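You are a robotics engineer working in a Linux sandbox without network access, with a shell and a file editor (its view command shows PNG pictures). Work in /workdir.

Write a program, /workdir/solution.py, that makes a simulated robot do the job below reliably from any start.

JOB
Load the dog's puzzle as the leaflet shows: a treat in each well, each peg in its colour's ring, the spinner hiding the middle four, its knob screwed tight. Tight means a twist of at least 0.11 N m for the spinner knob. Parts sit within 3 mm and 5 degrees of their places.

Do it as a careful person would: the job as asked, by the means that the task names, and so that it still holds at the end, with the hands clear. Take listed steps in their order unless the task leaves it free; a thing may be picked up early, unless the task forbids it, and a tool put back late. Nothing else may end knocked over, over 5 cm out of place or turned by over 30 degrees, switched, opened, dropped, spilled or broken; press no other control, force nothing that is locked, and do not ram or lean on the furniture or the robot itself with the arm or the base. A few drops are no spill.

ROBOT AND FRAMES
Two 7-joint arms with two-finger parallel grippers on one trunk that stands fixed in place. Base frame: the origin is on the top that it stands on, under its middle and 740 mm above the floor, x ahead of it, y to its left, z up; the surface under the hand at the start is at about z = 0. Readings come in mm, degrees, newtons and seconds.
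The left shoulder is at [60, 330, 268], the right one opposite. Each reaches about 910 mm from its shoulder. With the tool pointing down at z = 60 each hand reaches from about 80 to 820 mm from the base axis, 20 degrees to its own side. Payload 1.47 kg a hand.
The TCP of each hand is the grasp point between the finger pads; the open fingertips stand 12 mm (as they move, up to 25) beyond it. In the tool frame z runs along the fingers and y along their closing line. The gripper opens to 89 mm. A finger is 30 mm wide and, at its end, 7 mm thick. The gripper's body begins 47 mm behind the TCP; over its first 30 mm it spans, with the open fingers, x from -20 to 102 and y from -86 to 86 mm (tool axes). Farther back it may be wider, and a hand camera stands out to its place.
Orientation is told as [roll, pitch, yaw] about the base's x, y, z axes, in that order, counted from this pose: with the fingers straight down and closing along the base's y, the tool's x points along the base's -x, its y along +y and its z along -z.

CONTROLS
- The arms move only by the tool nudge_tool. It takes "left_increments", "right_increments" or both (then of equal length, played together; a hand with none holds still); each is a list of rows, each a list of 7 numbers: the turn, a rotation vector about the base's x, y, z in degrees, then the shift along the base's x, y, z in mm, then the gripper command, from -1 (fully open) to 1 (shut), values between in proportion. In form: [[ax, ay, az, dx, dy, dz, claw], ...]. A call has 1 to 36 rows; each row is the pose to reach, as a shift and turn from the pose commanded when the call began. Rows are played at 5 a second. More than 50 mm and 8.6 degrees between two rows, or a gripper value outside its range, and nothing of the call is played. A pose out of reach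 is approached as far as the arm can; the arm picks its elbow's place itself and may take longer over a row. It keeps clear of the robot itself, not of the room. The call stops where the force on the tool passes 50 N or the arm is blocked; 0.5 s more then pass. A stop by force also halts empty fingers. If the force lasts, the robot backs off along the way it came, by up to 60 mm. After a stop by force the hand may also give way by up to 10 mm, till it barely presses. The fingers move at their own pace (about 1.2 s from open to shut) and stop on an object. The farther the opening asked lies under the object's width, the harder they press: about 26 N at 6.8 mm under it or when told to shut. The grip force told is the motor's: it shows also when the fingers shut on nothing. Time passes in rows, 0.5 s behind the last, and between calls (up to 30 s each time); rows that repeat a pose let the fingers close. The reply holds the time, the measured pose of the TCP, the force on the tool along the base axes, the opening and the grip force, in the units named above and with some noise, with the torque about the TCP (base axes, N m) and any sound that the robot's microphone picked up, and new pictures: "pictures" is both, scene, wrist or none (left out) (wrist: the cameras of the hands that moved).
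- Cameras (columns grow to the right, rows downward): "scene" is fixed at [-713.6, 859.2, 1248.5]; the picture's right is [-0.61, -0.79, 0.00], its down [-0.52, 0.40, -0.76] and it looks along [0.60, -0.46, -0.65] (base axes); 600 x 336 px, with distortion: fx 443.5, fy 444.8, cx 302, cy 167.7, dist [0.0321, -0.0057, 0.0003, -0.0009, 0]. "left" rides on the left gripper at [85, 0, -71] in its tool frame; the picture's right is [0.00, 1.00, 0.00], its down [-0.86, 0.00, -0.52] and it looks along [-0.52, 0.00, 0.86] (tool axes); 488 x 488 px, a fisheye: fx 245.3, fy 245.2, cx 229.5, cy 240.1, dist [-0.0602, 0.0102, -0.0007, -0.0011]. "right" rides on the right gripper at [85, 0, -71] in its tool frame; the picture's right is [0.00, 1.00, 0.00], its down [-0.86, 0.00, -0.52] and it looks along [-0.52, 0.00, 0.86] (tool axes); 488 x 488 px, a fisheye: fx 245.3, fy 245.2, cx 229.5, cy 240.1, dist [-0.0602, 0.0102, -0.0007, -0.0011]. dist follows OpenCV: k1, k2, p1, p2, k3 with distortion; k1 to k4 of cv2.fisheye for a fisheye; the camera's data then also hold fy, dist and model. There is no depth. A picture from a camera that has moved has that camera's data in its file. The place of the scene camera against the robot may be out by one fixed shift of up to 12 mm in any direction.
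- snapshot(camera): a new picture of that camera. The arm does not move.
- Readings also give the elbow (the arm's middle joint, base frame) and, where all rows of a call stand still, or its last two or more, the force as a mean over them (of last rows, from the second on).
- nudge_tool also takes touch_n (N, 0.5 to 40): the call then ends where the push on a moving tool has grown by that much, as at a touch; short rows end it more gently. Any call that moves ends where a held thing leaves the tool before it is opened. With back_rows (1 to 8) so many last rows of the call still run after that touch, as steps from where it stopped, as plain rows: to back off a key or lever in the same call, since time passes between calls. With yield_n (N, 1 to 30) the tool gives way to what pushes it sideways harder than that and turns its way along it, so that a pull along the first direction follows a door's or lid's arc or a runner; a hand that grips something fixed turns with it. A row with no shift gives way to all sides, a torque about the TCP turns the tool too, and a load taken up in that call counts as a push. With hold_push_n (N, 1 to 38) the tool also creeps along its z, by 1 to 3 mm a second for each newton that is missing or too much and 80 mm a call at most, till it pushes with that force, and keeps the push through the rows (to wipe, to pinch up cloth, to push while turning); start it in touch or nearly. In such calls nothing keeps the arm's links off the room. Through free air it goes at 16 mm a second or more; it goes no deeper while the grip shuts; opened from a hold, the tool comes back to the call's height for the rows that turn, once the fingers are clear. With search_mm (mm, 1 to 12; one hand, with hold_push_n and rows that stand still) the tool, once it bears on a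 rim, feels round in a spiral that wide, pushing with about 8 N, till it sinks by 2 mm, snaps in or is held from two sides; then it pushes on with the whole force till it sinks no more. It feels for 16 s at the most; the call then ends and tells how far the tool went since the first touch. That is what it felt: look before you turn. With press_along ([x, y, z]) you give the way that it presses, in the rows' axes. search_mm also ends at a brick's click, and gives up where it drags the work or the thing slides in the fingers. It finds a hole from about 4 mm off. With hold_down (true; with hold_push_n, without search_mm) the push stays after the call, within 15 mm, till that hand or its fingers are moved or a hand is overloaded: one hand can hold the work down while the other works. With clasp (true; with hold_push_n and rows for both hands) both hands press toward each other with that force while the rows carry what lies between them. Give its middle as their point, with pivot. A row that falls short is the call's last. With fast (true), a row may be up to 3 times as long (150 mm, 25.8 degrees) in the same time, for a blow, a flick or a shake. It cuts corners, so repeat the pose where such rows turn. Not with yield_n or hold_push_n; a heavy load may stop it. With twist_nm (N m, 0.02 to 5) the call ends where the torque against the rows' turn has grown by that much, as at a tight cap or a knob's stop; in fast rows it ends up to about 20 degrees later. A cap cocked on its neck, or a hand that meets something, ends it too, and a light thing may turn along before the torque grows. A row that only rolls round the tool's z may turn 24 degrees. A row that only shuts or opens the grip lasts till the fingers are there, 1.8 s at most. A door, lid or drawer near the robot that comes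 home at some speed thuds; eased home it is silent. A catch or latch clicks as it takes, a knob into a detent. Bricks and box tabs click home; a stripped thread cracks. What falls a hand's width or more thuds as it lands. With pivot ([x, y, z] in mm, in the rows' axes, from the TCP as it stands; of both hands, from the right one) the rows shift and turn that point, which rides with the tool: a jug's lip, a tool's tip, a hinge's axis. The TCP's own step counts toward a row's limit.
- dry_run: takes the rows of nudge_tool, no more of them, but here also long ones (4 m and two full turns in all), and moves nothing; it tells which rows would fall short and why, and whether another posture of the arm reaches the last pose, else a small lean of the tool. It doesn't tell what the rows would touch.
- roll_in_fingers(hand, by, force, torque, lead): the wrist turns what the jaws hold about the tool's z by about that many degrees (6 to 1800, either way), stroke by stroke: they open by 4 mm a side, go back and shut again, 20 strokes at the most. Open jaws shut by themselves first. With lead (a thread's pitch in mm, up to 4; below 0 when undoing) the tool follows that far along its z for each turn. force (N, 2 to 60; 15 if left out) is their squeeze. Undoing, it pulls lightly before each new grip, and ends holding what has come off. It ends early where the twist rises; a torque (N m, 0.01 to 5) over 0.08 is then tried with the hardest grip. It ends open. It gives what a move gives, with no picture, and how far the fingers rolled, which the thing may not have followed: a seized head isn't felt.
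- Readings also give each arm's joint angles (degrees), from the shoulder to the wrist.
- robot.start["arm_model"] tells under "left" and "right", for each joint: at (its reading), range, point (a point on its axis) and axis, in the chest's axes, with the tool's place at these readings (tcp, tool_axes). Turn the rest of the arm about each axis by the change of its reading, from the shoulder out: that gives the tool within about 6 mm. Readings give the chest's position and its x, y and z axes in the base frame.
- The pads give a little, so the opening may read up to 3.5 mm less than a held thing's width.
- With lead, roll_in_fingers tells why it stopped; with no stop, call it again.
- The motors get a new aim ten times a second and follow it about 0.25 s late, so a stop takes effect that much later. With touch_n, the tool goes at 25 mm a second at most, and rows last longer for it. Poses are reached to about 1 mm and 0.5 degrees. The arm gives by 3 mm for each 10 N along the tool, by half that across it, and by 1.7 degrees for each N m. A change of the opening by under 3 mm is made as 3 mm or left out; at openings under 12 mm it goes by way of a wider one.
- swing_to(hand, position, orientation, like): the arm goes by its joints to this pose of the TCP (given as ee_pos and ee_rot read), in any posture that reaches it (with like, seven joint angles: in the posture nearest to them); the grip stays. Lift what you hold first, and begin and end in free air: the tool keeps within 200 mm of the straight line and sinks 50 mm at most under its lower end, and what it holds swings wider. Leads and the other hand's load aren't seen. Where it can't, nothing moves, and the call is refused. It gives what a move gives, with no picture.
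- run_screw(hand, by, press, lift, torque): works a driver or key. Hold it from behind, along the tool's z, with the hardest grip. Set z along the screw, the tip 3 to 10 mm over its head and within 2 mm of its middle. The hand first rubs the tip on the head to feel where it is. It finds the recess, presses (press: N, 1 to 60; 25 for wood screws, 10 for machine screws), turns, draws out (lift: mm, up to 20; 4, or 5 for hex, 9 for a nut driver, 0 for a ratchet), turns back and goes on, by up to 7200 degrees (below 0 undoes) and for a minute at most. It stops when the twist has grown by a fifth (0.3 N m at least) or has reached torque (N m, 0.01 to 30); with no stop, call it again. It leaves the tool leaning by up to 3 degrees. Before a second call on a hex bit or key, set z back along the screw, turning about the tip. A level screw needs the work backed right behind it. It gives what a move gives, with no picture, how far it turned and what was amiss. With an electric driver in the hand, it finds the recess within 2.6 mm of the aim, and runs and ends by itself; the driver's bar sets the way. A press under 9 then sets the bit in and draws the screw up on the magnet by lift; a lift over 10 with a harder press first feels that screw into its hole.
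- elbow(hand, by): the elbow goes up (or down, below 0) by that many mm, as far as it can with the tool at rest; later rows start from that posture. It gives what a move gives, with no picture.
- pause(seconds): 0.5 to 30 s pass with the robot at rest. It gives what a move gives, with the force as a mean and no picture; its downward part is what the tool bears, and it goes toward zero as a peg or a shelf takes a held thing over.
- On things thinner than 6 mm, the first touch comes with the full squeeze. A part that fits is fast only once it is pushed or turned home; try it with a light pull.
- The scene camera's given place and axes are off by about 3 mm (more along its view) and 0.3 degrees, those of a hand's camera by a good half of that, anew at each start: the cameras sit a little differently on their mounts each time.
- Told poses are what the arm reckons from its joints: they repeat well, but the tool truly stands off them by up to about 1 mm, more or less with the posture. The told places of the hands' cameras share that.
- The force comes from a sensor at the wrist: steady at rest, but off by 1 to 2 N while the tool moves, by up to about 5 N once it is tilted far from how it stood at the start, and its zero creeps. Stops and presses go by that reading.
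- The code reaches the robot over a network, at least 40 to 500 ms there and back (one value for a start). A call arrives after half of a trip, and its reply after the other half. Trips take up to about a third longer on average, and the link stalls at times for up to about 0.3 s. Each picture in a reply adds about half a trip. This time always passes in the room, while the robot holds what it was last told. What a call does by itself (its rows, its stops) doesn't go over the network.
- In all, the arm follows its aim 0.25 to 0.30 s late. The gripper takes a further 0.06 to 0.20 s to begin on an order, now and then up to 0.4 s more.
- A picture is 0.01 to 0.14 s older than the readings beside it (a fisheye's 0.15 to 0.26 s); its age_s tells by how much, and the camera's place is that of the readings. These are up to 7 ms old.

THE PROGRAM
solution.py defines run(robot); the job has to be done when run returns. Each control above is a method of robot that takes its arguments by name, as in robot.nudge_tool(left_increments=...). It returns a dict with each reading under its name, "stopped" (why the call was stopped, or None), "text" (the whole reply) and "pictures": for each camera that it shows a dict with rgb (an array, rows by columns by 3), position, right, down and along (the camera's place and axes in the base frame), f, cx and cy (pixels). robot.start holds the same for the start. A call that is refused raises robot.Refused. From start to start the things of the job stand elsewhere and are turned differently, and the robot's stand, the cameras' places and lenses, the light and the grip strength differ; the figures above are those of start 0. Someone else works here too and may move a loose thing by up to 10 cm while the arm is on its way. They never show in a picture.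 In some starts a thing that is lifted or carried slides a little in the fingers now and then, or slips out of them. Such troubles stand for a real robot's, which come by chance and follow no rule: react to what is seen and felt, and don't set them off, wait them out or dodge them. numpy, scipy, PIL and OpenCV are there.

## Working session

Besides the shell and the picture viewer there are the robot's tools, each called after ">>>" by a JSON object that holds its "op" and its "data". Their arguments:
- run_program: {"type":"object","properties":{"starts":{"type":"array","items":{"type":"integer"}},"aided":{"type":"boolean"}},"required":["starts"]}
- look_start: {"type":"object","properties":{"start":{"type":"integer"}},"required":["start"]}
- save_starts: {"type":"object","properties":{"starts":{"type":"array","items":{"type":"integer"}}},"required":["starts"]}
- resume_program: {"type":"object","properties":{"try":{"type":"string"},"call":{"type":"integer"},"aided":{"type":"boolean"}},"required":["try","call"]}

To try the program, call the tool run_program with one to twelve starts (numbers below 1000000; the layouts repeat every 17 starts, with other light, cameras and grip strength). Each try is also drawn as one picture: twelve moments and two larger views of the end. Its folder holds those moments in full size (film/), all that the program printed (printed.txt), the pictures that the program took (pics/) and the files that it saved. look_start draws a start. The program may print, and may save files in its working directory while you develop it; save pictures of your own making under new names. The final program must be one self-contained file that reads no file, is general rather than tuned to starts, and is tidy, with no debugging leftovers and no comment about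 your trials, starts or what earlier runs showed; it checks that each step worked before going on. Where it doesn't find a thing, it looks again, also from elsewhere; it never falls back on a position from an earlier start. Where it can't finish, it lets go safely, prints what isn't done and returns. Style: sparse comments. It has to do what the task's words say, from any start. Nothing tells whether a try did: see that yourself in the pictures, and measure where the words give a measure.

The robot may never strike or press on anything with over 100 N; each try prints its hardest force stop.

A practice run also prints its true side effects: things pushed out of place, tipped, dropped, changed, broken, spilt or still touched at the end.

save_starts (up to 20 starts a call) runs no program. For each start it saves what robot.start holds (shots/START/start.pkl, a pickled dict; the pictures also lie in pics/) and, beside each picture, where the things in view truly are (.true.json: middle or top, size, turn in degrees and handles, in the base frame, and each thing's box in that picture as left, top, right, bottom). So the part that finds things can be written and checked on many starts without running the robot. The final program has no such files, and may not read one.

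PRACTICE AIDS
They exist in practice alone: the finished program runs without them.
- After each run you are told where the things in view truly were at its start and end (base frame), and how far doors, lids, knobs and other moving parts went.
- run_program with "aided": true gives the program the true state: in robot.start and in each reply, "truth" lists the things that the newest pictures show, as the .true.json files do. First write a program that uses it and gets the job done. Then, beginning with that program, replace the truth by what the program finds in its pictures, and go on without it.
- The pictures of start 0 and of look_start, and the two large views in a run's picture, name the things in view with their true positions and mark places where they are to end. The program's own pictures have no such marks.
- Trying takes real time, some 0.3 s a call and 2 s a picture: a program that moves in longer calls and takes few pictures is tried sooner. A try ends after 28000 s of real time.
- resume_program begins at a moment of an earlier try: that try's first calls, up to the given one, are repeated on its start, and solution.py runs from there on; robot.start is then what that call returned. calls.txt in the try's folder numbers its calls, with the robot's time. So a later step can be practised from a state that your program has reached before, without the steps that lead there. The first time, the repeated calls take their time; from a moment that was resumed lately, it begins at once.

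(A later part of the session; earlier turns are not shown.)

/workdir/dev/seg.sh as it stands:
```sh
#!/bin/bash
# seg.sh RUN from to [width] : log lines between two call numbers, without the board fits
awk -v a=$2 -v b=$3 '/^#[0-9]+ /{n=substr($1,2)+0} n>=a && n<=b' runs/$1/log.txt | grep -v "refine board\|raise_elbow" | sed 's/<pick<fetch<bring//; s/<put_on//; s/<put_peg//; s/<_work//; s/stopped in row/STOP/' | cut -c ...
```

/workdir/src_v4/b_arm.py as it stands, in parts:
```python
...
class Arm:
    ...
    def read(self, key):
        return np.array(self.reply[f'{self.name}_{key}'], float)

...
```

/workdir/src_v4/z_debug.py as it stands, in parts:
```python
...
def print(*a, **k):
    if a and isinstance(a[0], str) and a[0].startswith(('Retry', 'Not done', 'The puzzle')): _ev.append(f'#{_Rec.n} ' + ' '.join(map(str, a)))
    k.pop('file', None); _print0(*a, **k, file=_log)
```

```bash
cd /workdir && dev/seg.sh 026_start34 150 310 175 | grep -v "fit see_held\|dry" | head -120; dev/seg.sh 026_start34 206 285 260 | grep dry | awk 'NR%6==1' | cut -c1-260
```

```text
#151 t211.4 r move<rise  p[339.7, -179.9, 144.4] r[0.1, -0.1, -132.7] F[-0.1, 0.2, -0.2] T0.0 w31.6/20.1 J3=-9.8 
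#153 t217.6 r travel<approach<bring<put_knob  p[250.4, 43.8, 145.2] r[0.3, 0.2, 23.0] F[-0.2, 0.3, -0.5] T0.0 w31.6/20.2 J3=-8.0 
#155 t219.0 r align<bring<put_knob  p[251.8, 41.6, 109.9] r[0.3, 0.2, 23.0] F[0.0, 0.2, 0.0] T-0.01 w31.6/20.1 J3=-7.8 
#157 t220.8 r lower<insert<put_knob {'touch_n': 4} p[252.7, 41.3, 103.8] r[0.2, 0.2, 23.0] F[-0.5, -0.1, 0.3] T-0.01 w31.6/19.6 J3=-7.8 STOP 5 (right hand): the force on the t
#159 t221.8 r move<insert<put_knob  p[252.4, 41.0, 108.4] r[-0.1, -0.2, 23.0] F[-0.1, 0.2, -0.4] T0.0 w31.6/20.3 J3=-7.6 
#160 t222.8 r align<insert<put_knob  p[254.1, 41.6, 108.2] r[-0.1, -0.1, 23.0] F[-0.1, 0.4, -0.4] T-0.01 w31.6/20.0 J3=-7.7 
#162 t224.5 r lower<insert<put_knob {'touch_n': 4} p[253.4, 41.0, 104.7] r[-0.1, -0.1, 23.0] F[-0.7, 0.0, 0.2] T0.0 w31.6/19.7 J3=-7.6 STOP 4 (right hand): the force on the to
#163 t230.2 r insert<put_knob {'hold_push_n': 8, 'search_mm': 3, 'press_along': [0, 0, -1]} p[252.3, 40.6, 101.3] r[-0.1, 0.1, 23.1] F[-0.7, 0.7, 0.5] T-0.01 w31.2/19.5 J3=-7.
#164 t235.9 r put_knob {'hold_push_n': 4, 'twist_nm': 0.1} p[253.0, 40.0, 99.9] r[-0.2, 0.2, 82.8] F[1.2, -0.9, 2.8] T0.01 w31.2/19.9 J3=-4.5 
#165 t298.4 r turn_knob<<genexpr><put_knob {'by': 1800, 'force': 15, 'torque': 0.2, 'lead': 1.25} p[253.0, 41.1, 96.3] r[0.3, 0.2, 92.7] F[0.1, 0.3, -0.1] T0.0 w46.8/0.1 J3=19
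#166 t299.2 r move<turn_knob<<genexpr><put_knob {'touch_n': 6} p[252.5, 42.5, 97.4] r[0.2, 0.2, 92.7] F[0.2, 0.2, -0.2] T-0.01 w46.8/0.1 J3=19.4 
#167 t301.0 r grip<turn_knob<<genexpr><put_knob  p[252.9, 42.5, 97.3] r[-0.1, 0.3, 92.7] F[1.0, 1.2, 0.1] T0.0 w31.2/20.3 J3=19.4 
#168 t363.2 r turn_knob<<genexpr><put_knob {'by': 1800, 'force': 15, 'torque': 0.2, 'lead': 1.25} p[253.2, 40.7, 94.7] r[0.1, -0.3, 91.6] F[0.2, 0.3, -0.4] T0.01 w46.8/0.1 J3=
#169 t364.2 r move<turn_knob<<genexpr><put_knob {'touch_n': 6} p[252.2, 42.7, 96.4] r[-0.1, 0.2, 91.6] F[0.1, 0.4, 0.2] T0.0 w46.8/0.1 J3=25.2 
#170 t366.0 r grip<turn_knob<<genexpr><put_knob  p[252.8, 42.5, 96.5] r[-0.2, 0.0, 91.7] F[2.6, 0.3, -0.1] T-0.01 w31.2/20.2 J3=25.1 
#171 t389.0 r turn_knob<<genexpr><put_knob {'by': 1800, 'force': 15, 'torque': 0.2, 'lead': 1.25} p[253.4, 40.9, 96.3] r[-0.1, -0.1, -166.1] F[0.1, 0.4, -0.3] T0.01 w46.8/0.0 
#172 t390.7 r grip<knob_is_tight<<genexpr><put_knob  p[253.4, 40.9, 96.3] r[-0.1, -0.1, -166.1] F[0.2, 0.2, -0.2] T0.01 w31.6/19.7 J3=28.5 
#173 t391.7 r knob_is_tight<<genexpr><put_knob  p[253.4, 40.9, 96.3] r[-0.1, -0.1, -166.8] F[0.4, 0.0, -0.2] T0.19 w31.6/20.0 J3=28.5 
#174 t392.7 r knob_is_tight<<genexpr><put_knob  p[253.4, 40.9, 96.3] r[-0.1, -0.1, -167.9] F[0.3, 0.2, -0.2] T0.2 w31.6/19.8 J3=28.5 
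#175 t394.1 r grip<let_go<put_knob  p[253.4, 40.9, 96.3] r[-0.1, -0.1, -168.4] F[0.1, 0.3, -0.4] T0.0 w44.9/0.1 J3=28.4 
#176 t395.1 r move<rise<let_go<put_knob  p[253.0, 40.5, 144.6] r[-0.1, -0.1, -168.4] F[0.1, 0.3, -0.5] T0.0 w44.9/0.1 J3=28.5 
   fit measure knob [253.    41.62  64.76] yaw 136.6 lean 0.0 d[ 0.1  -0.11 -0.24] m0.89
   fit measure knob [253.    41.62  64.76] yaw 137.1 lean 0.0 d[ 0.1  -0.12 -0.24] m0.85
   fit measure knob [252.99  41.63  64.66] yaw 178.1 lean 0.0 d[ 0.08 -0.11 -0.34] m0.77
   fit measure spinner [253.57  42.25  35.96] yaw 130.5 lean 0.2 d[ 0.7   0.21 -0.04] m0.96
   fit measure spinner [253.58  42.24  35.95] yaw 130.5 lean 0.2 d[ 0.7   0.21 -0.05] m0.96
   fit measure spinner [252.92  42.08  37.05] yaw 152.8 lean 0.0 d[0.05 0.04 1.05] m0.08
   fit measure spinner [252.88  42.04  36.  ] yaw 175.7 lean 0.0 d[0. 0. 0.] m0.00
   fit measure spinner [252.85  41.99  37.39] yaw -161.5 lean 0.0 d[-0.02 -0.05  1.39] m0.07
   fit measure spinner [253.57  42.24  35.96] yaw -139.5 lean 0.2 d[ 0.7   0.21 -0.04] m0.96
#179 t401.6 r travel<park<use<approach<hover_over  p[320.1, -450.0, 260.1] r[-0.1, 0.0, -44.7] F[0.1, 0.4, -0.2] T0.0 w49.6/0.1 J3=-40.3 
#182 t405.2 l travel<approach<hover_over<pick<fetch  p[263.0, 443.7, 144.6] r[0.0, 0.1, 69.5] F[0.3, 0.0, -0.5] T0.0 w49.9/0.1 J3=-2.9 
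#184 t406.4 l move<put_treat  p[262.6, 443.4, 90.7] r[0.1, 0.2, 69.4] F[0.0, -0.6, -0.9] T0.01 w49.9/0.2 J3=-3.9 
#185 t408.4 l move<put_treat {'touch_n': 6} p[263.3, 443.8, 57.0] r[0.0, 0.2, 69.4] F[0.4, 0.0, -0.4] T0.0 w49.9/0.0 J3=-4.6 
   fit pick treat [263.09 444.05   4.18] yaw 0.0 lean 0.0 d[-0.17  0.28  0.18] m0.99
   fit pick treat [263.07 444.3    4.  ] yaw 0.0 lean 0.0 d[-0.02  0.25 -0.  ] m1.00
#187 t410.2 l pick<fetch<bring<put_treat {'touch_n': 5} p[262.8, 443.7, 35.9] r[0.1, 0.2, 69.4] F[0.3, 0.1, -0.3] T0.01 w40.0/0.0 J3=-5.0 
#188 t412.0 l grip<put_treat  p[262.8, 443.8, 36.1] r[0.1, 0.1, 69.4] F[0.4, 0.1, 0.2] T0.01 w24.8/19.8 J3=-5.0 
#190 t413.8 l move<rise  p[262.9, 443.9, 145.4] r[-0.1, 0.0, 69.4] F[0.1, 0.1, -0.7] T0.0 w24.8/20.0 J3=-3.5 
#192 t419.5 l travel<approach<bring<put_treat  p[140.3, 93.4, 144.8] r[0.2, 0.1, 148.6] F[0.4, 0.1, -0.5] T0.0 w24.8/19.9 J3=54.3 
#194 t421.7 l align<bring<put_treat  p[140.4, 92.1, 74.6] r[-0.2, -0.1, 148.6] F[0.3, 0.1, -0.7] T0.01 w24.8/20.0 J3=60.8 
#196 t423.9 l lower<put_treat {'touch_n': 2} p[139.7, 91.3, 61.3] r[-0.1, -0.1, 148.6] F[0.4, 0.2, -0.5] T0.01 w24.8/19.7 J3=58.5 
#197 t425.5 l grip<let_go<put_treat  p[139.6, 91.4, 61.1] r[-0.2, -0.1, 148.6] F[0.6, 0.1, -0.4] T0.0 w38.4/0.0 J3=58.5 
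#198 t426.9 l move<rise<let_go<put_treat  p[140.1, 91.6, 145.0] r[0.1, 0.3, 148.6] F[0.3, -0.1, -0.5] T0.0 w38.4/0.1 J3=43.6 
   fit lies_flat board [139.01  90.46   7.  ] yaw 0.0 lean 0.0 d[-0.68 -1.11 -0.  ] m1.00
#201 t430.3 l travel<approach<hover_over<pick<fetch  p[282.3, 316.6, 145.0] r[0.2, -4.1, -168.3] F[0.3, 0.1, -0.7] T0.0 w49.6/0.1 J3=19.5 
#203 t431.4 l move<put_treat  p[282.5, 315.6, 89.9] r[0.2, -4.3, -168.4] F[0.4, 0.1, -0.4] T0.01 w49.6/0.1 J3=22.3 
#204 t433.5 l move<put_treat {'touch_n': 6} p[282.9, 316.1, 57.9] r[0.2, -4.2, -168.4] F[0.3, 0.0, -0.2] T0.0 w49.6/0.1 J3=23.9 
   fit pick treat [279.14 315.09  -0.29] yaw -0.0 lean 0.0 d[-1.99 -0.43 -4.29] m0.44
   fit pick treat [279.14 315.09   0.  ] yaw -0.0 lean 0.0 d[0. 0. 0.] m0.00
Retrying: not where it was
#206 t435.2 l grip<let_go<recover  p[283.2, 316.0, 57.8] r[0.2, -4.1, -168.4] F[0.2, 0.1, -0.4] T0.01 w63.6/0.1 J3=23.9 
#207 t436.6 l move<rise<let_go<recover  p[283.0, 316.4, 145.0] r[-0.1, -4.1, -168.9] F[0.6, 0.1, -0.6] T0.0 w63.6/0.1 J3=20.0 
#208 t441.0 l travel<look_round<examine<recover  p[329.9, 312.7, 144.8] r[0.0, 0.0, -63.8] F[0.5, 0.1, -0.5] T0.0 w88.3/0.1 J3=43.0 
#210 t446.0 l travel<look_round<examine<recover  p[329.6, 313.2, 144.7] r[-0.2, -0.1, 176.5] F[0.5, 0.0, -0.4] T0.01 w88.3/0.0 J3=19.5 
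#212 t451.0 l travel<look_round<examine<recover  p[329.1, 313.4, 144.7] r[0.0, -0.1, 56.6] F[0.5, 0.0, -0.4] T0.01 w88.3/0.0 J3=-5.1 
   fit examine treat [224.76 333.23   4.  ] yaw -0.0 lean 0.0 d[ 0.13  0.37 -0.  ] m0.95
   fit examine treat [295.28 342.82   4.  ] yaw -0.0 lean 0.0 d[ 0.06  0.25 -0.  ] m1.00
   fit examine treat [247.83 388.06   4.  ] yaw -0.0 lean 0.0 d[ 0.23  0.21 -0.  ] m0.94
#215 t454.3 l travel<approach<hover_over<pick<fetch  p[295.3, 342.6, 145.2] r[-0.1, -0.1, 63.0] F[0.5, -0.3, -0.6] T0.01 w49.6/0.1 J3=-7.1 
#217 t455.5 l move<put_treat  p[295.3, 342.7, 90.6] r[0.0, 0.0, 63.0] F[0.9, 0.0, -0.3] T0.0 w49.6/0.1 J3=-8.5 
#218 t457.5 l move<put_treat {'touch_n': 6} p[295.5, 342.3, 56.8] r[0.0, -0.1, 63.0] F[0.7, 0.1, -0.6] T0.0 w49.6/0.0 J3=-9.3 
   fit pick treat [295.33 343.03   3.31] yaw -0.0 lean 0.0 d[ 0.03  0.43 -0.69] m1.00
   fit pick treat [295.08 342.63   4.  ] yaw -0.0 lean 0.0 d[-0.26 -0.4  -0.  ] m1.00
#220 t459.2 l pick<fetch<bring<put_treat {'touch_n': 5} p[294.8, 342.6, 36.2] r[0.0, 0.0, 63.0] F[0.5, 0.1, -0.5] T0.0 w39.6/0.0 J3=-9.8 
#221 t461.1 l grip<put_treat  p[294.8, 342.6, 36.2] r[0.0, -0.1, 63.0] F[0.6, 0.0, -0.3] T0.0 w24.4/19.8 J3=-9.8 
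#223 t462.8 l move<rise  p[295.0, 342.7, 144.8] r[0.0, 0.0, 63.0] F[0.6, 0.2, -0.6] T0.01 w24.4/20.4 J3=-7.0 
#225 t467.5 l travel<approach<bring<put_treat  p[288.1, -78.5, 144.4] r[-0.1, 0.0, -20.9] F[0.6, 0.1, -0.5] T0.01 w24.4/20.4 J3=14.4 
#227 t469.3 l align<bring<put_treat  p[287.4, -78.0, 73.2] r[-0.1, -0.1, -20.8] F[0.4, 0.0, -0.6] T0.01 w24.4/19.9 J3=14.1 
#229 t471.6 l lower<put_treat {'touch_n': 2} p[287.3, -78.4, 61.0] r[-0.1, -0.1, -20.8] F[0.4, -0.1, -0.3] T0.01 w24.4/19.8 J3=13.9 STOP 5 (left hand): the force on the tool c
#230 t472.8 l grip<let_go<put_treat  p[287.3, -78.3, 61.0] r[-0.1, 0.0, -20.8] F[0.2, 0.1, -0.1] T0.01 w37.9/0.0 J3=13.9 
#231 t474.2 l move<rise<let_go<put_treat  p[287.0, -78.7, 144.9] r[-0.2, -0.1, -20.8] F[0.5, -0.4, -0.9] T0.01 w37.9/0.1 J3=16.0 
   fit lies_flat board [287.8  -82.05   7.  ] yaw -0.0 lean 0.0 d[ 0.52 -2.32 -0.  ] m1.00
#235 t479.2 l travel<park<use<approach<hover_over  p[320.5, 450.4, 259.6] r[-0.1, 0.2, 44.9] F[0.7, 0.0, -0.5] T0.01 w50.4/0.1 J3=-21.8 
Retrying: out of reach
#245 t481.6 r grip<let_go<recover  p[320.1, -449.7, 259.9] r[-0.1, 0.0, -44.7] F[0.2, 0.3, -0.3] T0.01 w62.8/0.0 J3=-40.2 
#246 t484.2 r travel<look_round<examine<recover  p[319.8, -449.8, 144.9] r[-0.1, 0.0, -99.6] F[0.0, 0.2, -0.1] T0.01 w88.8/0.2 J3=-42.4 
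#248 t489.2 r travel<look_round<examine<recover  p[320.3, -449.4, 144.5] r[-0.2, 0.0, 140.2] F[0.3, 0.2, -0.2] T0.02 w88.8/0.0 J3=-18.6 
#250 t494.2 r travel<look_round<examine<recover  p[320.4, -449.6, 145.0] r[0.0, -0.1, 20.1] F[0.1, 0.1, -0.3] T0.0 w88.8/0.0 J3=5.2 
#252 t503.0 r travel<park<use<approach<hover_over  p[319.9, -449.6, 235.0] r[0.2, 0.1, -109.0] F[0.1, 0.2, -0.2] T-0.01 w49.6/0.1 J3=-36.6 
#253 t505.8 r travel<park<use<approach<hover_over  p[320.3, -449.8, 260.1] r[0.1, -0.1, -44.6] F[0.3, 0.2, -0.3] T0.0 w49.6/0.0 J3=-43.0 
#255 t511.3 l travel<approach<hover_over<pick<fetch  p[231.5, 331.3, 145.0] r[0.2, -14.9, 165.9] F[0.7, 0.0, -0.5] T0.01 w50.4/0.1 J3=17.9 
#257 t512.5 l move<put_treat  p[230.4, 331.7, 89.4] r[0.3, -15.2, 165.9] F[-0.3, 0.1, -0.9] T0.02 w50.4/0.0 J3=20.3 
#258 t514.5 l move<put_treat {'touch_n': 6} p[230.6, 331.4, 59.3] r[0.3, -15.0, 165.9] F[0.5, -0.2, -0.3] T0.0 w49.9/0.0 J3=21.8 
   fit pick treat [224.05 333.25   3.39] yaw -0.0 lean 0.0 d[-0.55  0.08 -0.61] m0.96
   fit pick treat [224.64 333.09   4.  ] yaw -0.0 lean 0.0 d[ 0.58 -0.16 -0.  ] m0.93
#260 t516.5 l pick<fetch<bring<put_treat {'touch_n': 5} p[230.5, 331.2, 35.4] r[-0.1, -14.9, 166.0] F[0.7, -0.3, -0.6] T0.01 w40.0/0.2 J3=23.5 
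#261 t518.2 l grip<put_treat  p[230.5, 331.2, 35.4] r[-0.1, -14.9, 166.0] F[0.5, -0.3, -0.5] T0.01 w24.4/19.3 J3=23.5 
#263 t520.0 l move<rise  p[230.4, 331.3, 144.9] r[0.0, -14.9, 166.0] F[0.0, -0.1, -0.2] T0.0 w24.4/19.4 J3=17.9 
#265 t526.9 l travel<approach<bring<put_treat  p[360.4, -9.0, 145.1] r[-0.1, -14.7, 2.1] F[0.4, -0.1, -0.4] T0.01 w24.4/20.1 J3=31.2 
#267 t528.7 l align<bring<put_treat  p[360.7, -10.7, 72.7] r[-0.1, -14.6, 2.2] F[0.6, 0.0, -0.5] T0.0 w24.4/20.3 J3=28.7 
#269 t530.3 l lower<put_treat {'touch_n': 2} p[360.1, -10.2, 64.0] r[-0.1, -14.7, 2.2] F[0.7, 0.1, -0.3] T0.01 w24.4/19.6 J3=28.0 
#270 t531.9 l grip<let_go<put_treat  p[360.7, -10.9, 64.1] r[-0.1, -14.6, 2.2] F[0.6, -0.4, -0.1] T0.01 w37.2/0.1 J3=27.9 
#271 t533.3 l move<rise<let_go<put_treat  p[359.6, -10.8, 144.7] r[-0.1, -14.6, 2.1] F[0.3, 0.0, -0.2] T0.01 w37.2/0.1 J3=32.0 
   fit lies_flat board [369.1  -10.75   7.  ] yaw 0.0 lean 0.0 d[ 2.21  0.8  -0.  ] m1.00
#275 t538.1 l travel<park<use<approach<hover_over  p[320.3, 450.5, 260.2] r[0.0, 0.0, 44.9] F[0.5, -0.2, -0.4] T0.01 w50.4/0.1 J3=-14.1 
Retrying: out of reach
#285 t540.6 r grip<let_go<recover  p[320.2, -449.8, 260.0] r[0.1, -0.1, -44.7] F[0.1, 0.2, -0.3] T0.0 w62.8/0.1 J3=-43.0 
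#286 t542.2 r travel<look_round<examine<recover  p[319.9, -449.8, 145.4] r[0.0, 0.2, -69.7] F[0.0, 0.1, -0.1] T0.0 w88.8/0.0 J3=-54.2 
#288 t547.2 r travel<look_round<examine<recover  p[320.4, -449.5, 145.0] r[-0.2, 0.0, 170.1] F[0.0, 0.1, -0.2] T0.01 w88.8/0.0 J3=-34.4 
#290 t552.0 r travel<look_round<examine<recover  p[320.0, -449.7, 144.7] r[-0.2, -0.1, 50.3] F[0.1, 0.1, -0.5] T0.02 w88.8/0.0 J3=-9.3 
#292 t560.7 r travel<park<use<survey<find  p[319.8, -450.5, 242.8] r[-0.1, 0.2, -83.5] F[-0.1, -0.1, -0.5] T0.0 w88.8/0.0 J3=-44.1 
#293 t562.7 r travel<park<use<survey<find  p[320.0, -449.6, 260.4] r[0.1, -0.1, -44.6] F[0.1, 0.1, -0.4] T0.01 w88.8/0.0 J3=-45.5 
#294 t564.3 l travel<survey<find<pick<fetch  p[330.1, 329.9, 260.1] r[0.1, 0.0, 20.3] F[0.9, -0.3, -0.4] T0.01 w50.4/0.1 J3=-4.6 
#297 t570.8 l travel<approach<hover_over<pick<fetch  p[251.4, 387.4, 145.1] r[0.1, -8.8, -177.9] F[1.1, -0.1, -0.3] T0.0 w50.4/0.0 J3=21.4 
#299 t572.0 l move<put_treat  p[251.9, 388.6, 89.9] r[0.2, -9.3, -177.9] F[0.7, -0.3, -0.5] T0.0 w50.4/0.2 J3=25.6 
#300 t574.0 l move<put_treat {'touch_n': 6} p[251.6, 388.1, 59.1] r[0.2, -9.2, -177.9] F[0.9, -0.4, 0.0] T-0.01 w50.4/0.1 J3=27.5 
   fit pick treat [247.18 388.29   3.3 ] yaw -0.0 lean 0.0 d[-0.59 -0.1  -0.7 ] m1.00
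   fit pick treat [247.77 388.27   4.  ] yaw -0.0 lean 0.0 d[ 0.59 -0.03 -0.  ] m1.00
#302 t575.8 l pick<fetch<bring<put_treat {'touch_n': 5} p[251.7, 388.3, 35.4] r[0.2, -9.2, -177.9] F[1.0, -0.5, -0.1] T-0.01 w40.4/0.1 J3=29.2 
#303 t577.6 l grip<put_treat  p[251.7, 388.3, 35.5] r[0.2, -9.2, -177.9] F[1.0, -0.5, 0.1] T-0.01 w24.4/20.0 J3=29.2 
#305 t579.3 l move<rise  p[251.1, 388.3, 145.4] r[-0.2, -9.1, -177.9] F[1.1, -0.2, -0.2] T0.0 w24.4/19.8 J3=22.1 
#307 t583.3 l travel<approach<bring<put_treat  p[220.0, 157.0, 145.3] r[0.0, -9.1, 112.7] F[0.9, -0.5, -0.4] T0.02 w24.4/19.7 J3=41.8 
#309 t585.0 l align<bring<put_treat  p[219.5, 156.3, 73.5] r[0.0, -9.1, 112.7] F[0.9, -0.4, 0.1] T0.02 w24.4/19.4 J3=51.8 
#233 dry left hand would fall short: row 24, 25, 26, 27, 28, 29, 30 (row 24: joint 2, 7 at its end (1 is at the shoulder); short by 8.0 mm and 143.0 degrees; another posture of the arm reaches the last pose)
#240 dry right hand would fall short: row 24, 25, 26, 27, 28 (row 24: the arm would meet the other arm; short by 31.0 mm and 3.0 degrees; no clear posture reaches the last pose from here; it does with the tool
#274 dry left hand would fall short: row 23, 24, 25, 26, 27, 28, 29, 30 (row 23: joint 2, 7 at its end (1 is at the shoulder); short by 6.0 mm and 133.0 degrees; another posture of the arm reaches the last pos
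#281 dry right hand would fall short: row 24, 25, 26, 27, 28 (row 24: the arm would meet the other arm; short by 31.0 mm and 3.0 degrees; no clear posture reaches the last pose from here; it does with the tool
```

```bash
cd /workdir && ls dev/*.png pics 2>/dev/null | head; ls runs/002_start0/pics | head -30; ls runs | head -8
```

```text
dev/a.png
dev/b.png
dev/c.png
dev/leaf.png
dev/m_l.png
dev/m_r.png
dev/m_sc.png

pics:
002_start12
003_start13
004_start11
005_start9
006_start9
007_start9
008_start0
008_start1ls: cannot access 'runs/002_start0/pics': No such file or directory
```

View /workdir/runs/026_start37/film.png

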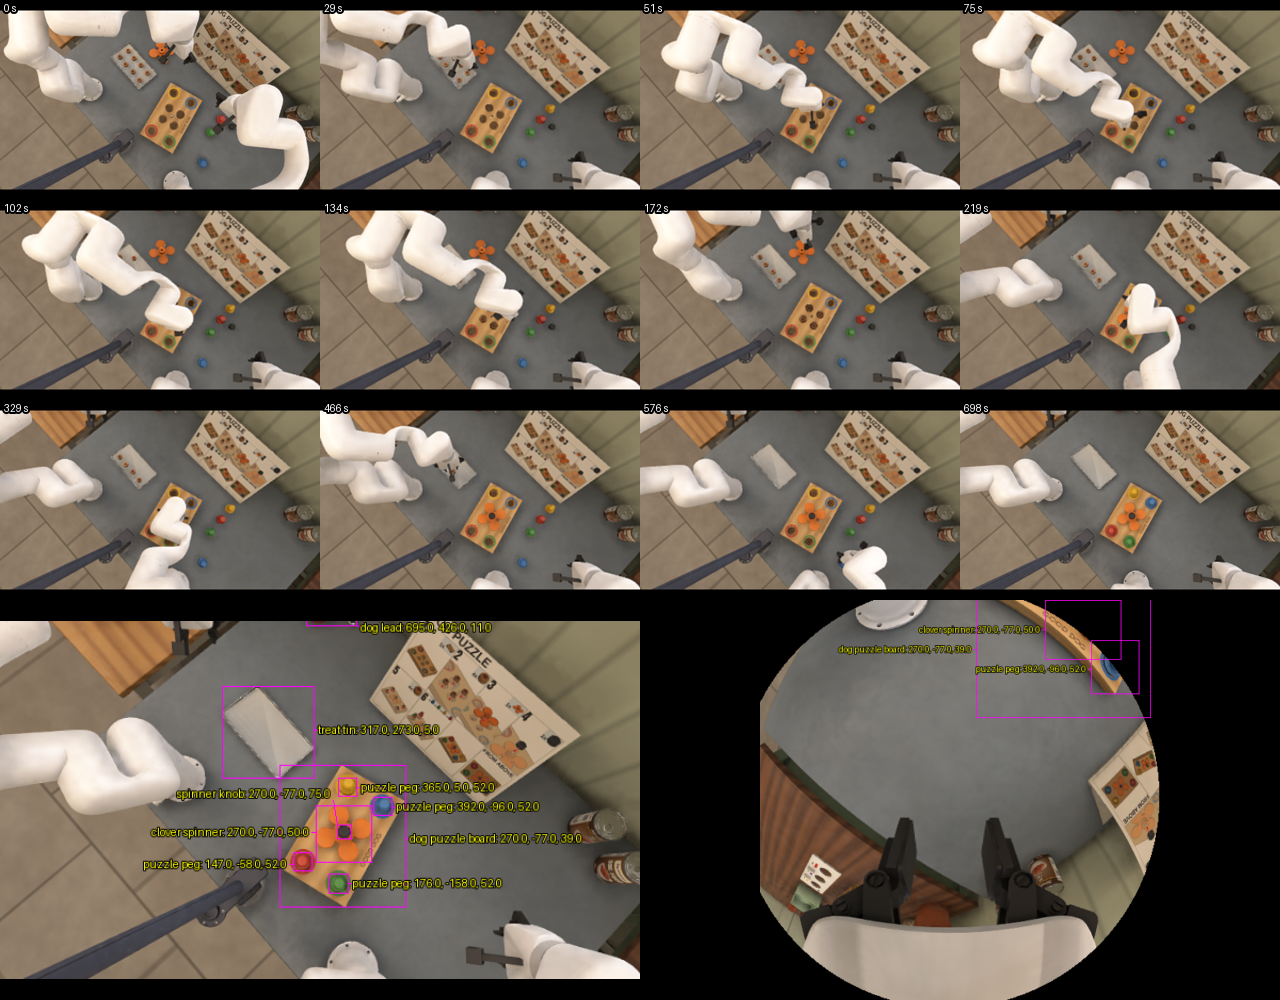

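View /workdir/dev/leaf.png

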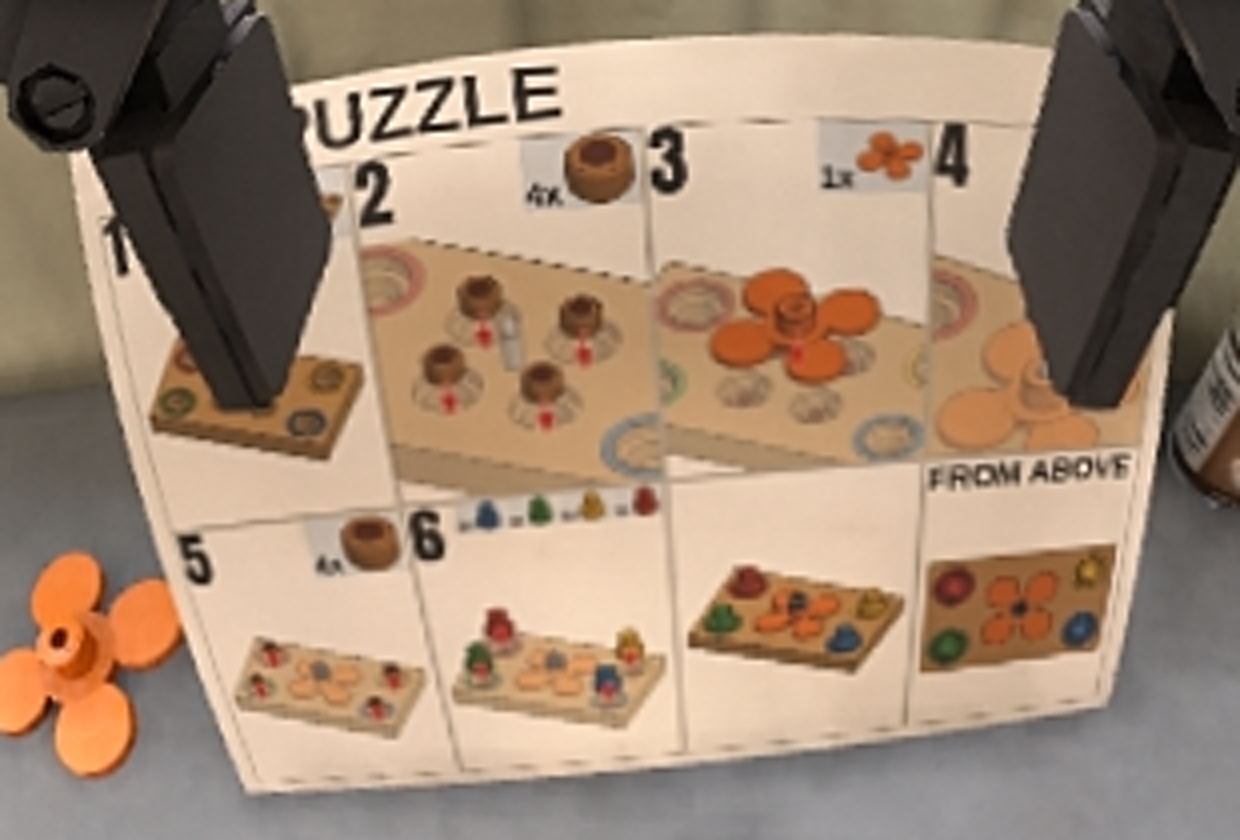

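```bash
cd /workdir && grep -h "fit lies_flat" runs/02[16]*/log.txt | python3 -c "
import sys,re,numpy as np
D=np.array([np.array(re.search(r' d\[(.*?)\]',l)[1].split(),float)[:2] for l in sys.stdin]); r=np.hypot(*D.T)
print(len(r),np.percentile(r,[25,50,75,90,95,99,100]).round(2),(r>2.5).sum(),(r>3).sum()); print(np.sort(r)[-20:].round(1))
"; ls shots | wc -l; python3 - <<'EOF'
import json
t=json.load(open('/workdir/shots/100/pics/000_scene.true.json'))
t=t['things'] if isinstance(t,dict) and 'things' in t else t
for x in t[:3]+t[9:15]: print(x)
EOF
```

```text
160 [0.53 0.94 1.48 2.09 2.4  3.95 4.46] 8 6
[1.9 1.9 2.  2.1 2.1 2.2 2.2 2.3 2.3 2.4 2.4 2.4 2.9 2.9 3.6 3.6 3.6 3.7
 4.3 4.5]
77
{'name': 'dog puzzle board', 'centre': [386.0, 58.0, 39.0], 'size': [310.0, 190.0, 77.0], 'yaw': -14.0, 'tilt': 0, 'foot_top_z': [0.0, 77.0], 'box': [198, 143, 342, 225]}
{'name': 'dog treat', 'centre': [267.0, 443.0, 12.0], 'size': [26.0, 26.0, 16.0], 'yaw': -110.0, 'tilt': 0, 'foot_top_z': [4.0, 20.0], 'box': [168, 117, 178, 126]}
{'name': 'dog treat', 'centre': [245.0, 392.0, 12.0], 'size': [26.0, 26.0, 16.0], 'yaw': -110.0, 'tilt': 0, 'foot_top_z': [4.0, 20.0], 'box': [165, 128, 176, 137]}
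{'name': 'puzzle peg', 'centre': [531.0, -308.0, 26.0], 'size': [46.0, 46.0, 51.0], 'yaw': 81.0, 'tilt': 0, 'foot_top_z': [0.0, 51.0], 'box': [402, 245, 428, 276]}
{'name': 'puzzle peg', 'centre': [360.0, -177.0, 26.0], 'size': [46.0, 46.0, 51.0], 'yaw': -35.0, 'tilt': 0, 'foot_top_z': [0.0, 51.0], 'box': [296, 233, 318, 263]}
{'name': 'puzzle peg', 'centre': [444.0, -189.0, 26.0], 'size': [46.0, 46.0, 51.0], 'yaw': 44.0, 'tilt': 0, 'foot_top_z': [0.0, 51.0], 'box': [333, 223, 355, 251]}
{'name': 'puzzle peg', 'centre': [227.0, -234.0, 26.0], 'size': [46.0, 46.0, 51.0], 'yaw': -60.0, 'tilt': 0, 'foot_top_z': [0.0, 51.0], 'box': [246, 281, 272, 314]}
{'name': 'clover spinner', 'centre': [461.0, 280.0, 14.0], 'size': [119.0, 119.0, 28.0], 'yaw': 17.0, 'tilt': 0, 'foot_top_z': [0.0, 28.0], 'box': [232, 118, 283, 149]}
{'name': 'spinner knob', 'centre': [492.0, -119.0, 10.0], 'size': [32.0, 32.0, 19.0], 'yaw': 62.0, 'tilt': 0, 'foot_top_z': [0.0, 19.0], 'box': [337, 205, 352, 220]}
```

```bash
cd /workdir && cat > dev/t49.py <<'EOF'
import glob,re,sys,numpy as np
rows=[]
for f in sorted(sum([glob.glob(f'/workdir/runs/{p}*/log.txt') for p in sys.argv[1:]],[])):
    L=open(f).read().split('\n')
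    for i,l in enumerate(L):
        if 'fit lies_flat' not in l: continue
        d=np.array(re.search(r' d\[(.*?)\]',l)[1].split(),float)[:2]; p=np.array(re.search(r'board \[(.*?)\]',l)[1].split(),float)[:2]
        low=next(x for x in L[i::-1] if 'lower<put_treat' in x); j=L.index(low)
        tcp=np.array(re.search(r' p\[(.*?)\]',low)[1].split(','),float); r=np.array(re.search(r' r\[(.*?)\]',low)[1].split(','),float)
        held=[x for x in L[j-8:j] if 'fit see_held' in x][-4:]; hp=np.array(re.search(r'treat \[(.*?)\]',held[0])[1].split(),float); al=next(x for x in L[j::-1] if 'align<' in x)
        ap=np.array(re.search(r' p\[(.*?)\]',al)[1].split(','),float)
        yaw=np.radians(r[2]); R=np.array([[np.cos(yaw),np.sin(yaw)],[-np.sin(yaw),np.cos(yaw)]])
        rel=hp[:2]+tcp[:2]-ap[:2]   # where it was let go
        rows.append((f.split('/')[-2],low.split()[0],np.hypot(*d),R@d,R@(rel-(p-d)),R@(p-rel),r[1],'stopped' in low,tcp[2]-ap[2]+hp[2]))
A=np.array([[r[2],*r[3],*r[4],*r[5],r[6],r[7],r[8]] for r in rows])
print('n',len(A),'end offset (tool x,y) mean',A[:,1:3].mean(0).round(2),'sd',A[:,1:3].std(0).round(2),'| release offset sd',A[:,3:5].std(0).round(2),'| fall shift mean',A[:,5:7].mean(0).round(2),'sd',A[:,5:7].std(0).round(2))
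for name,m in (('upright',abs(A[:,7])<2),('tilted',abs(A[:,7])>=2),('touch',A[:,8]>0),('notouch',A[:,8]==0)): print(name,m.sum(),np.percentile(A[m,0],[50,90,100]).round(2) if m.any() else '')
for r in sorted(rows,key=lambda r:-r[2])[:16]: print(r[0],r[1],round(r[2],1),r[3].round(1),'release',r[4].round(1),'fall',r[5].round(1),'tilt',r[6],'touch',r[7],'foot',round(r[8],1))
EOF
python3 dev/t49.py 021 026
```

```text
n 160 end offset (tool x,y) mean [ 0.02 -0.04] sd [0.93 1.03] | release offset sd [0.47 0.45] | fall shift mean [ 0.05 -0.19] sd [1.01 1.  ]
upright 86 [0.75 2.09 4.46]
tilted 74 [1.05 2.03 3.73]
touch 24 [1.01 2.76 4.46]
notouch 136 [0.93 1.95 4.26]
021_start19 #28 4.5 [-1.4  4.2] release [-0.3  0.4] fall [-1.2  3.8] tilt -0.1 touch True foot 28.5
026_start40 #26 4.3 [-1.7  3.9] release [0.7 0.7] fall [-2.4  3.2] tilt -0.1 touch False foot 29.8
026_start35 #89 3.7 [ 2.3 -2.9] release [ 0.  -0.7] fall [ 2.3 -2.2] tilt -12.6 touch False foot 33.7
026_start42 #32 3.6 [0.6 3.5] release [ 0.3 -0.3] fall [0.4 3.8] tilt -0.1 touch False foot 29.3
021_start31 #51 3.6 [1.2 3.4] release [0.2 0.5] fall [1.  2.9] tilt 0.1 touch False foot 29.8
021_start30 #57 3.6 [ 1.9 -3. ] release [-0.1 -0.1] fall [ 2.  -2.9] tilt 0.1 touch False foot 30.4
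026_start35 #70 2.9 [ 2.1 -2. ] release [0.5 0.2] fall [ 1.6 -2.2] tilt -11.4 touch True foot 32.0
021_start11 #39 2.9 [ 1.1 -2.7] release [0.2 0.4] fall [ 0.9 -3.1] tilt 0.3 touch True foot 30.1
026_start34 #229 2.4 [ 1.3 -2. ] release [-0.2  0.5] fall [ 1.5 -2.5] tilt -0.1 touch True foot 30.0
026_start37 #200 2.4 [-1.   2.1] release [-0.2  0.1] fall [-0.8  2.1] tilt 0.2 touch False foot 29.7
026_start34 #269 2.4 [2.2 0.7] release [-0.7  1.1] fall [ 2.9 -0.4] tilt -14.7 touch False foot 33.4
026_start40 #183 2.3 [-1.4 -1.8] release [-0.5 -0.1] fall [-1.  -1.7] tilt -8.2 touch False foot 31.1
021_start16 #162 2.3 [-0.7 -2.1] release [-0.3 -0.5] fall [-0.4 -1.7] tilt -10.2 touch False foot 32.6
021_start17 #108 2.2 [-2.2  0.3] release [-0.1  0.1] fall [-2.1  0.2] tilt -0.2 touch False foot 27.2
026_start33 #87 2.2 [1.1 1.8] release [-0.4  0.1] fall [1.5 1.7] tilt -7.0 touch False foot 32.4
026_start35 #189 2.1 [2.  0.9] release [-0.1  0.2] fall [2.  0.7] tilt -19.6 touch False foot 34.5
```

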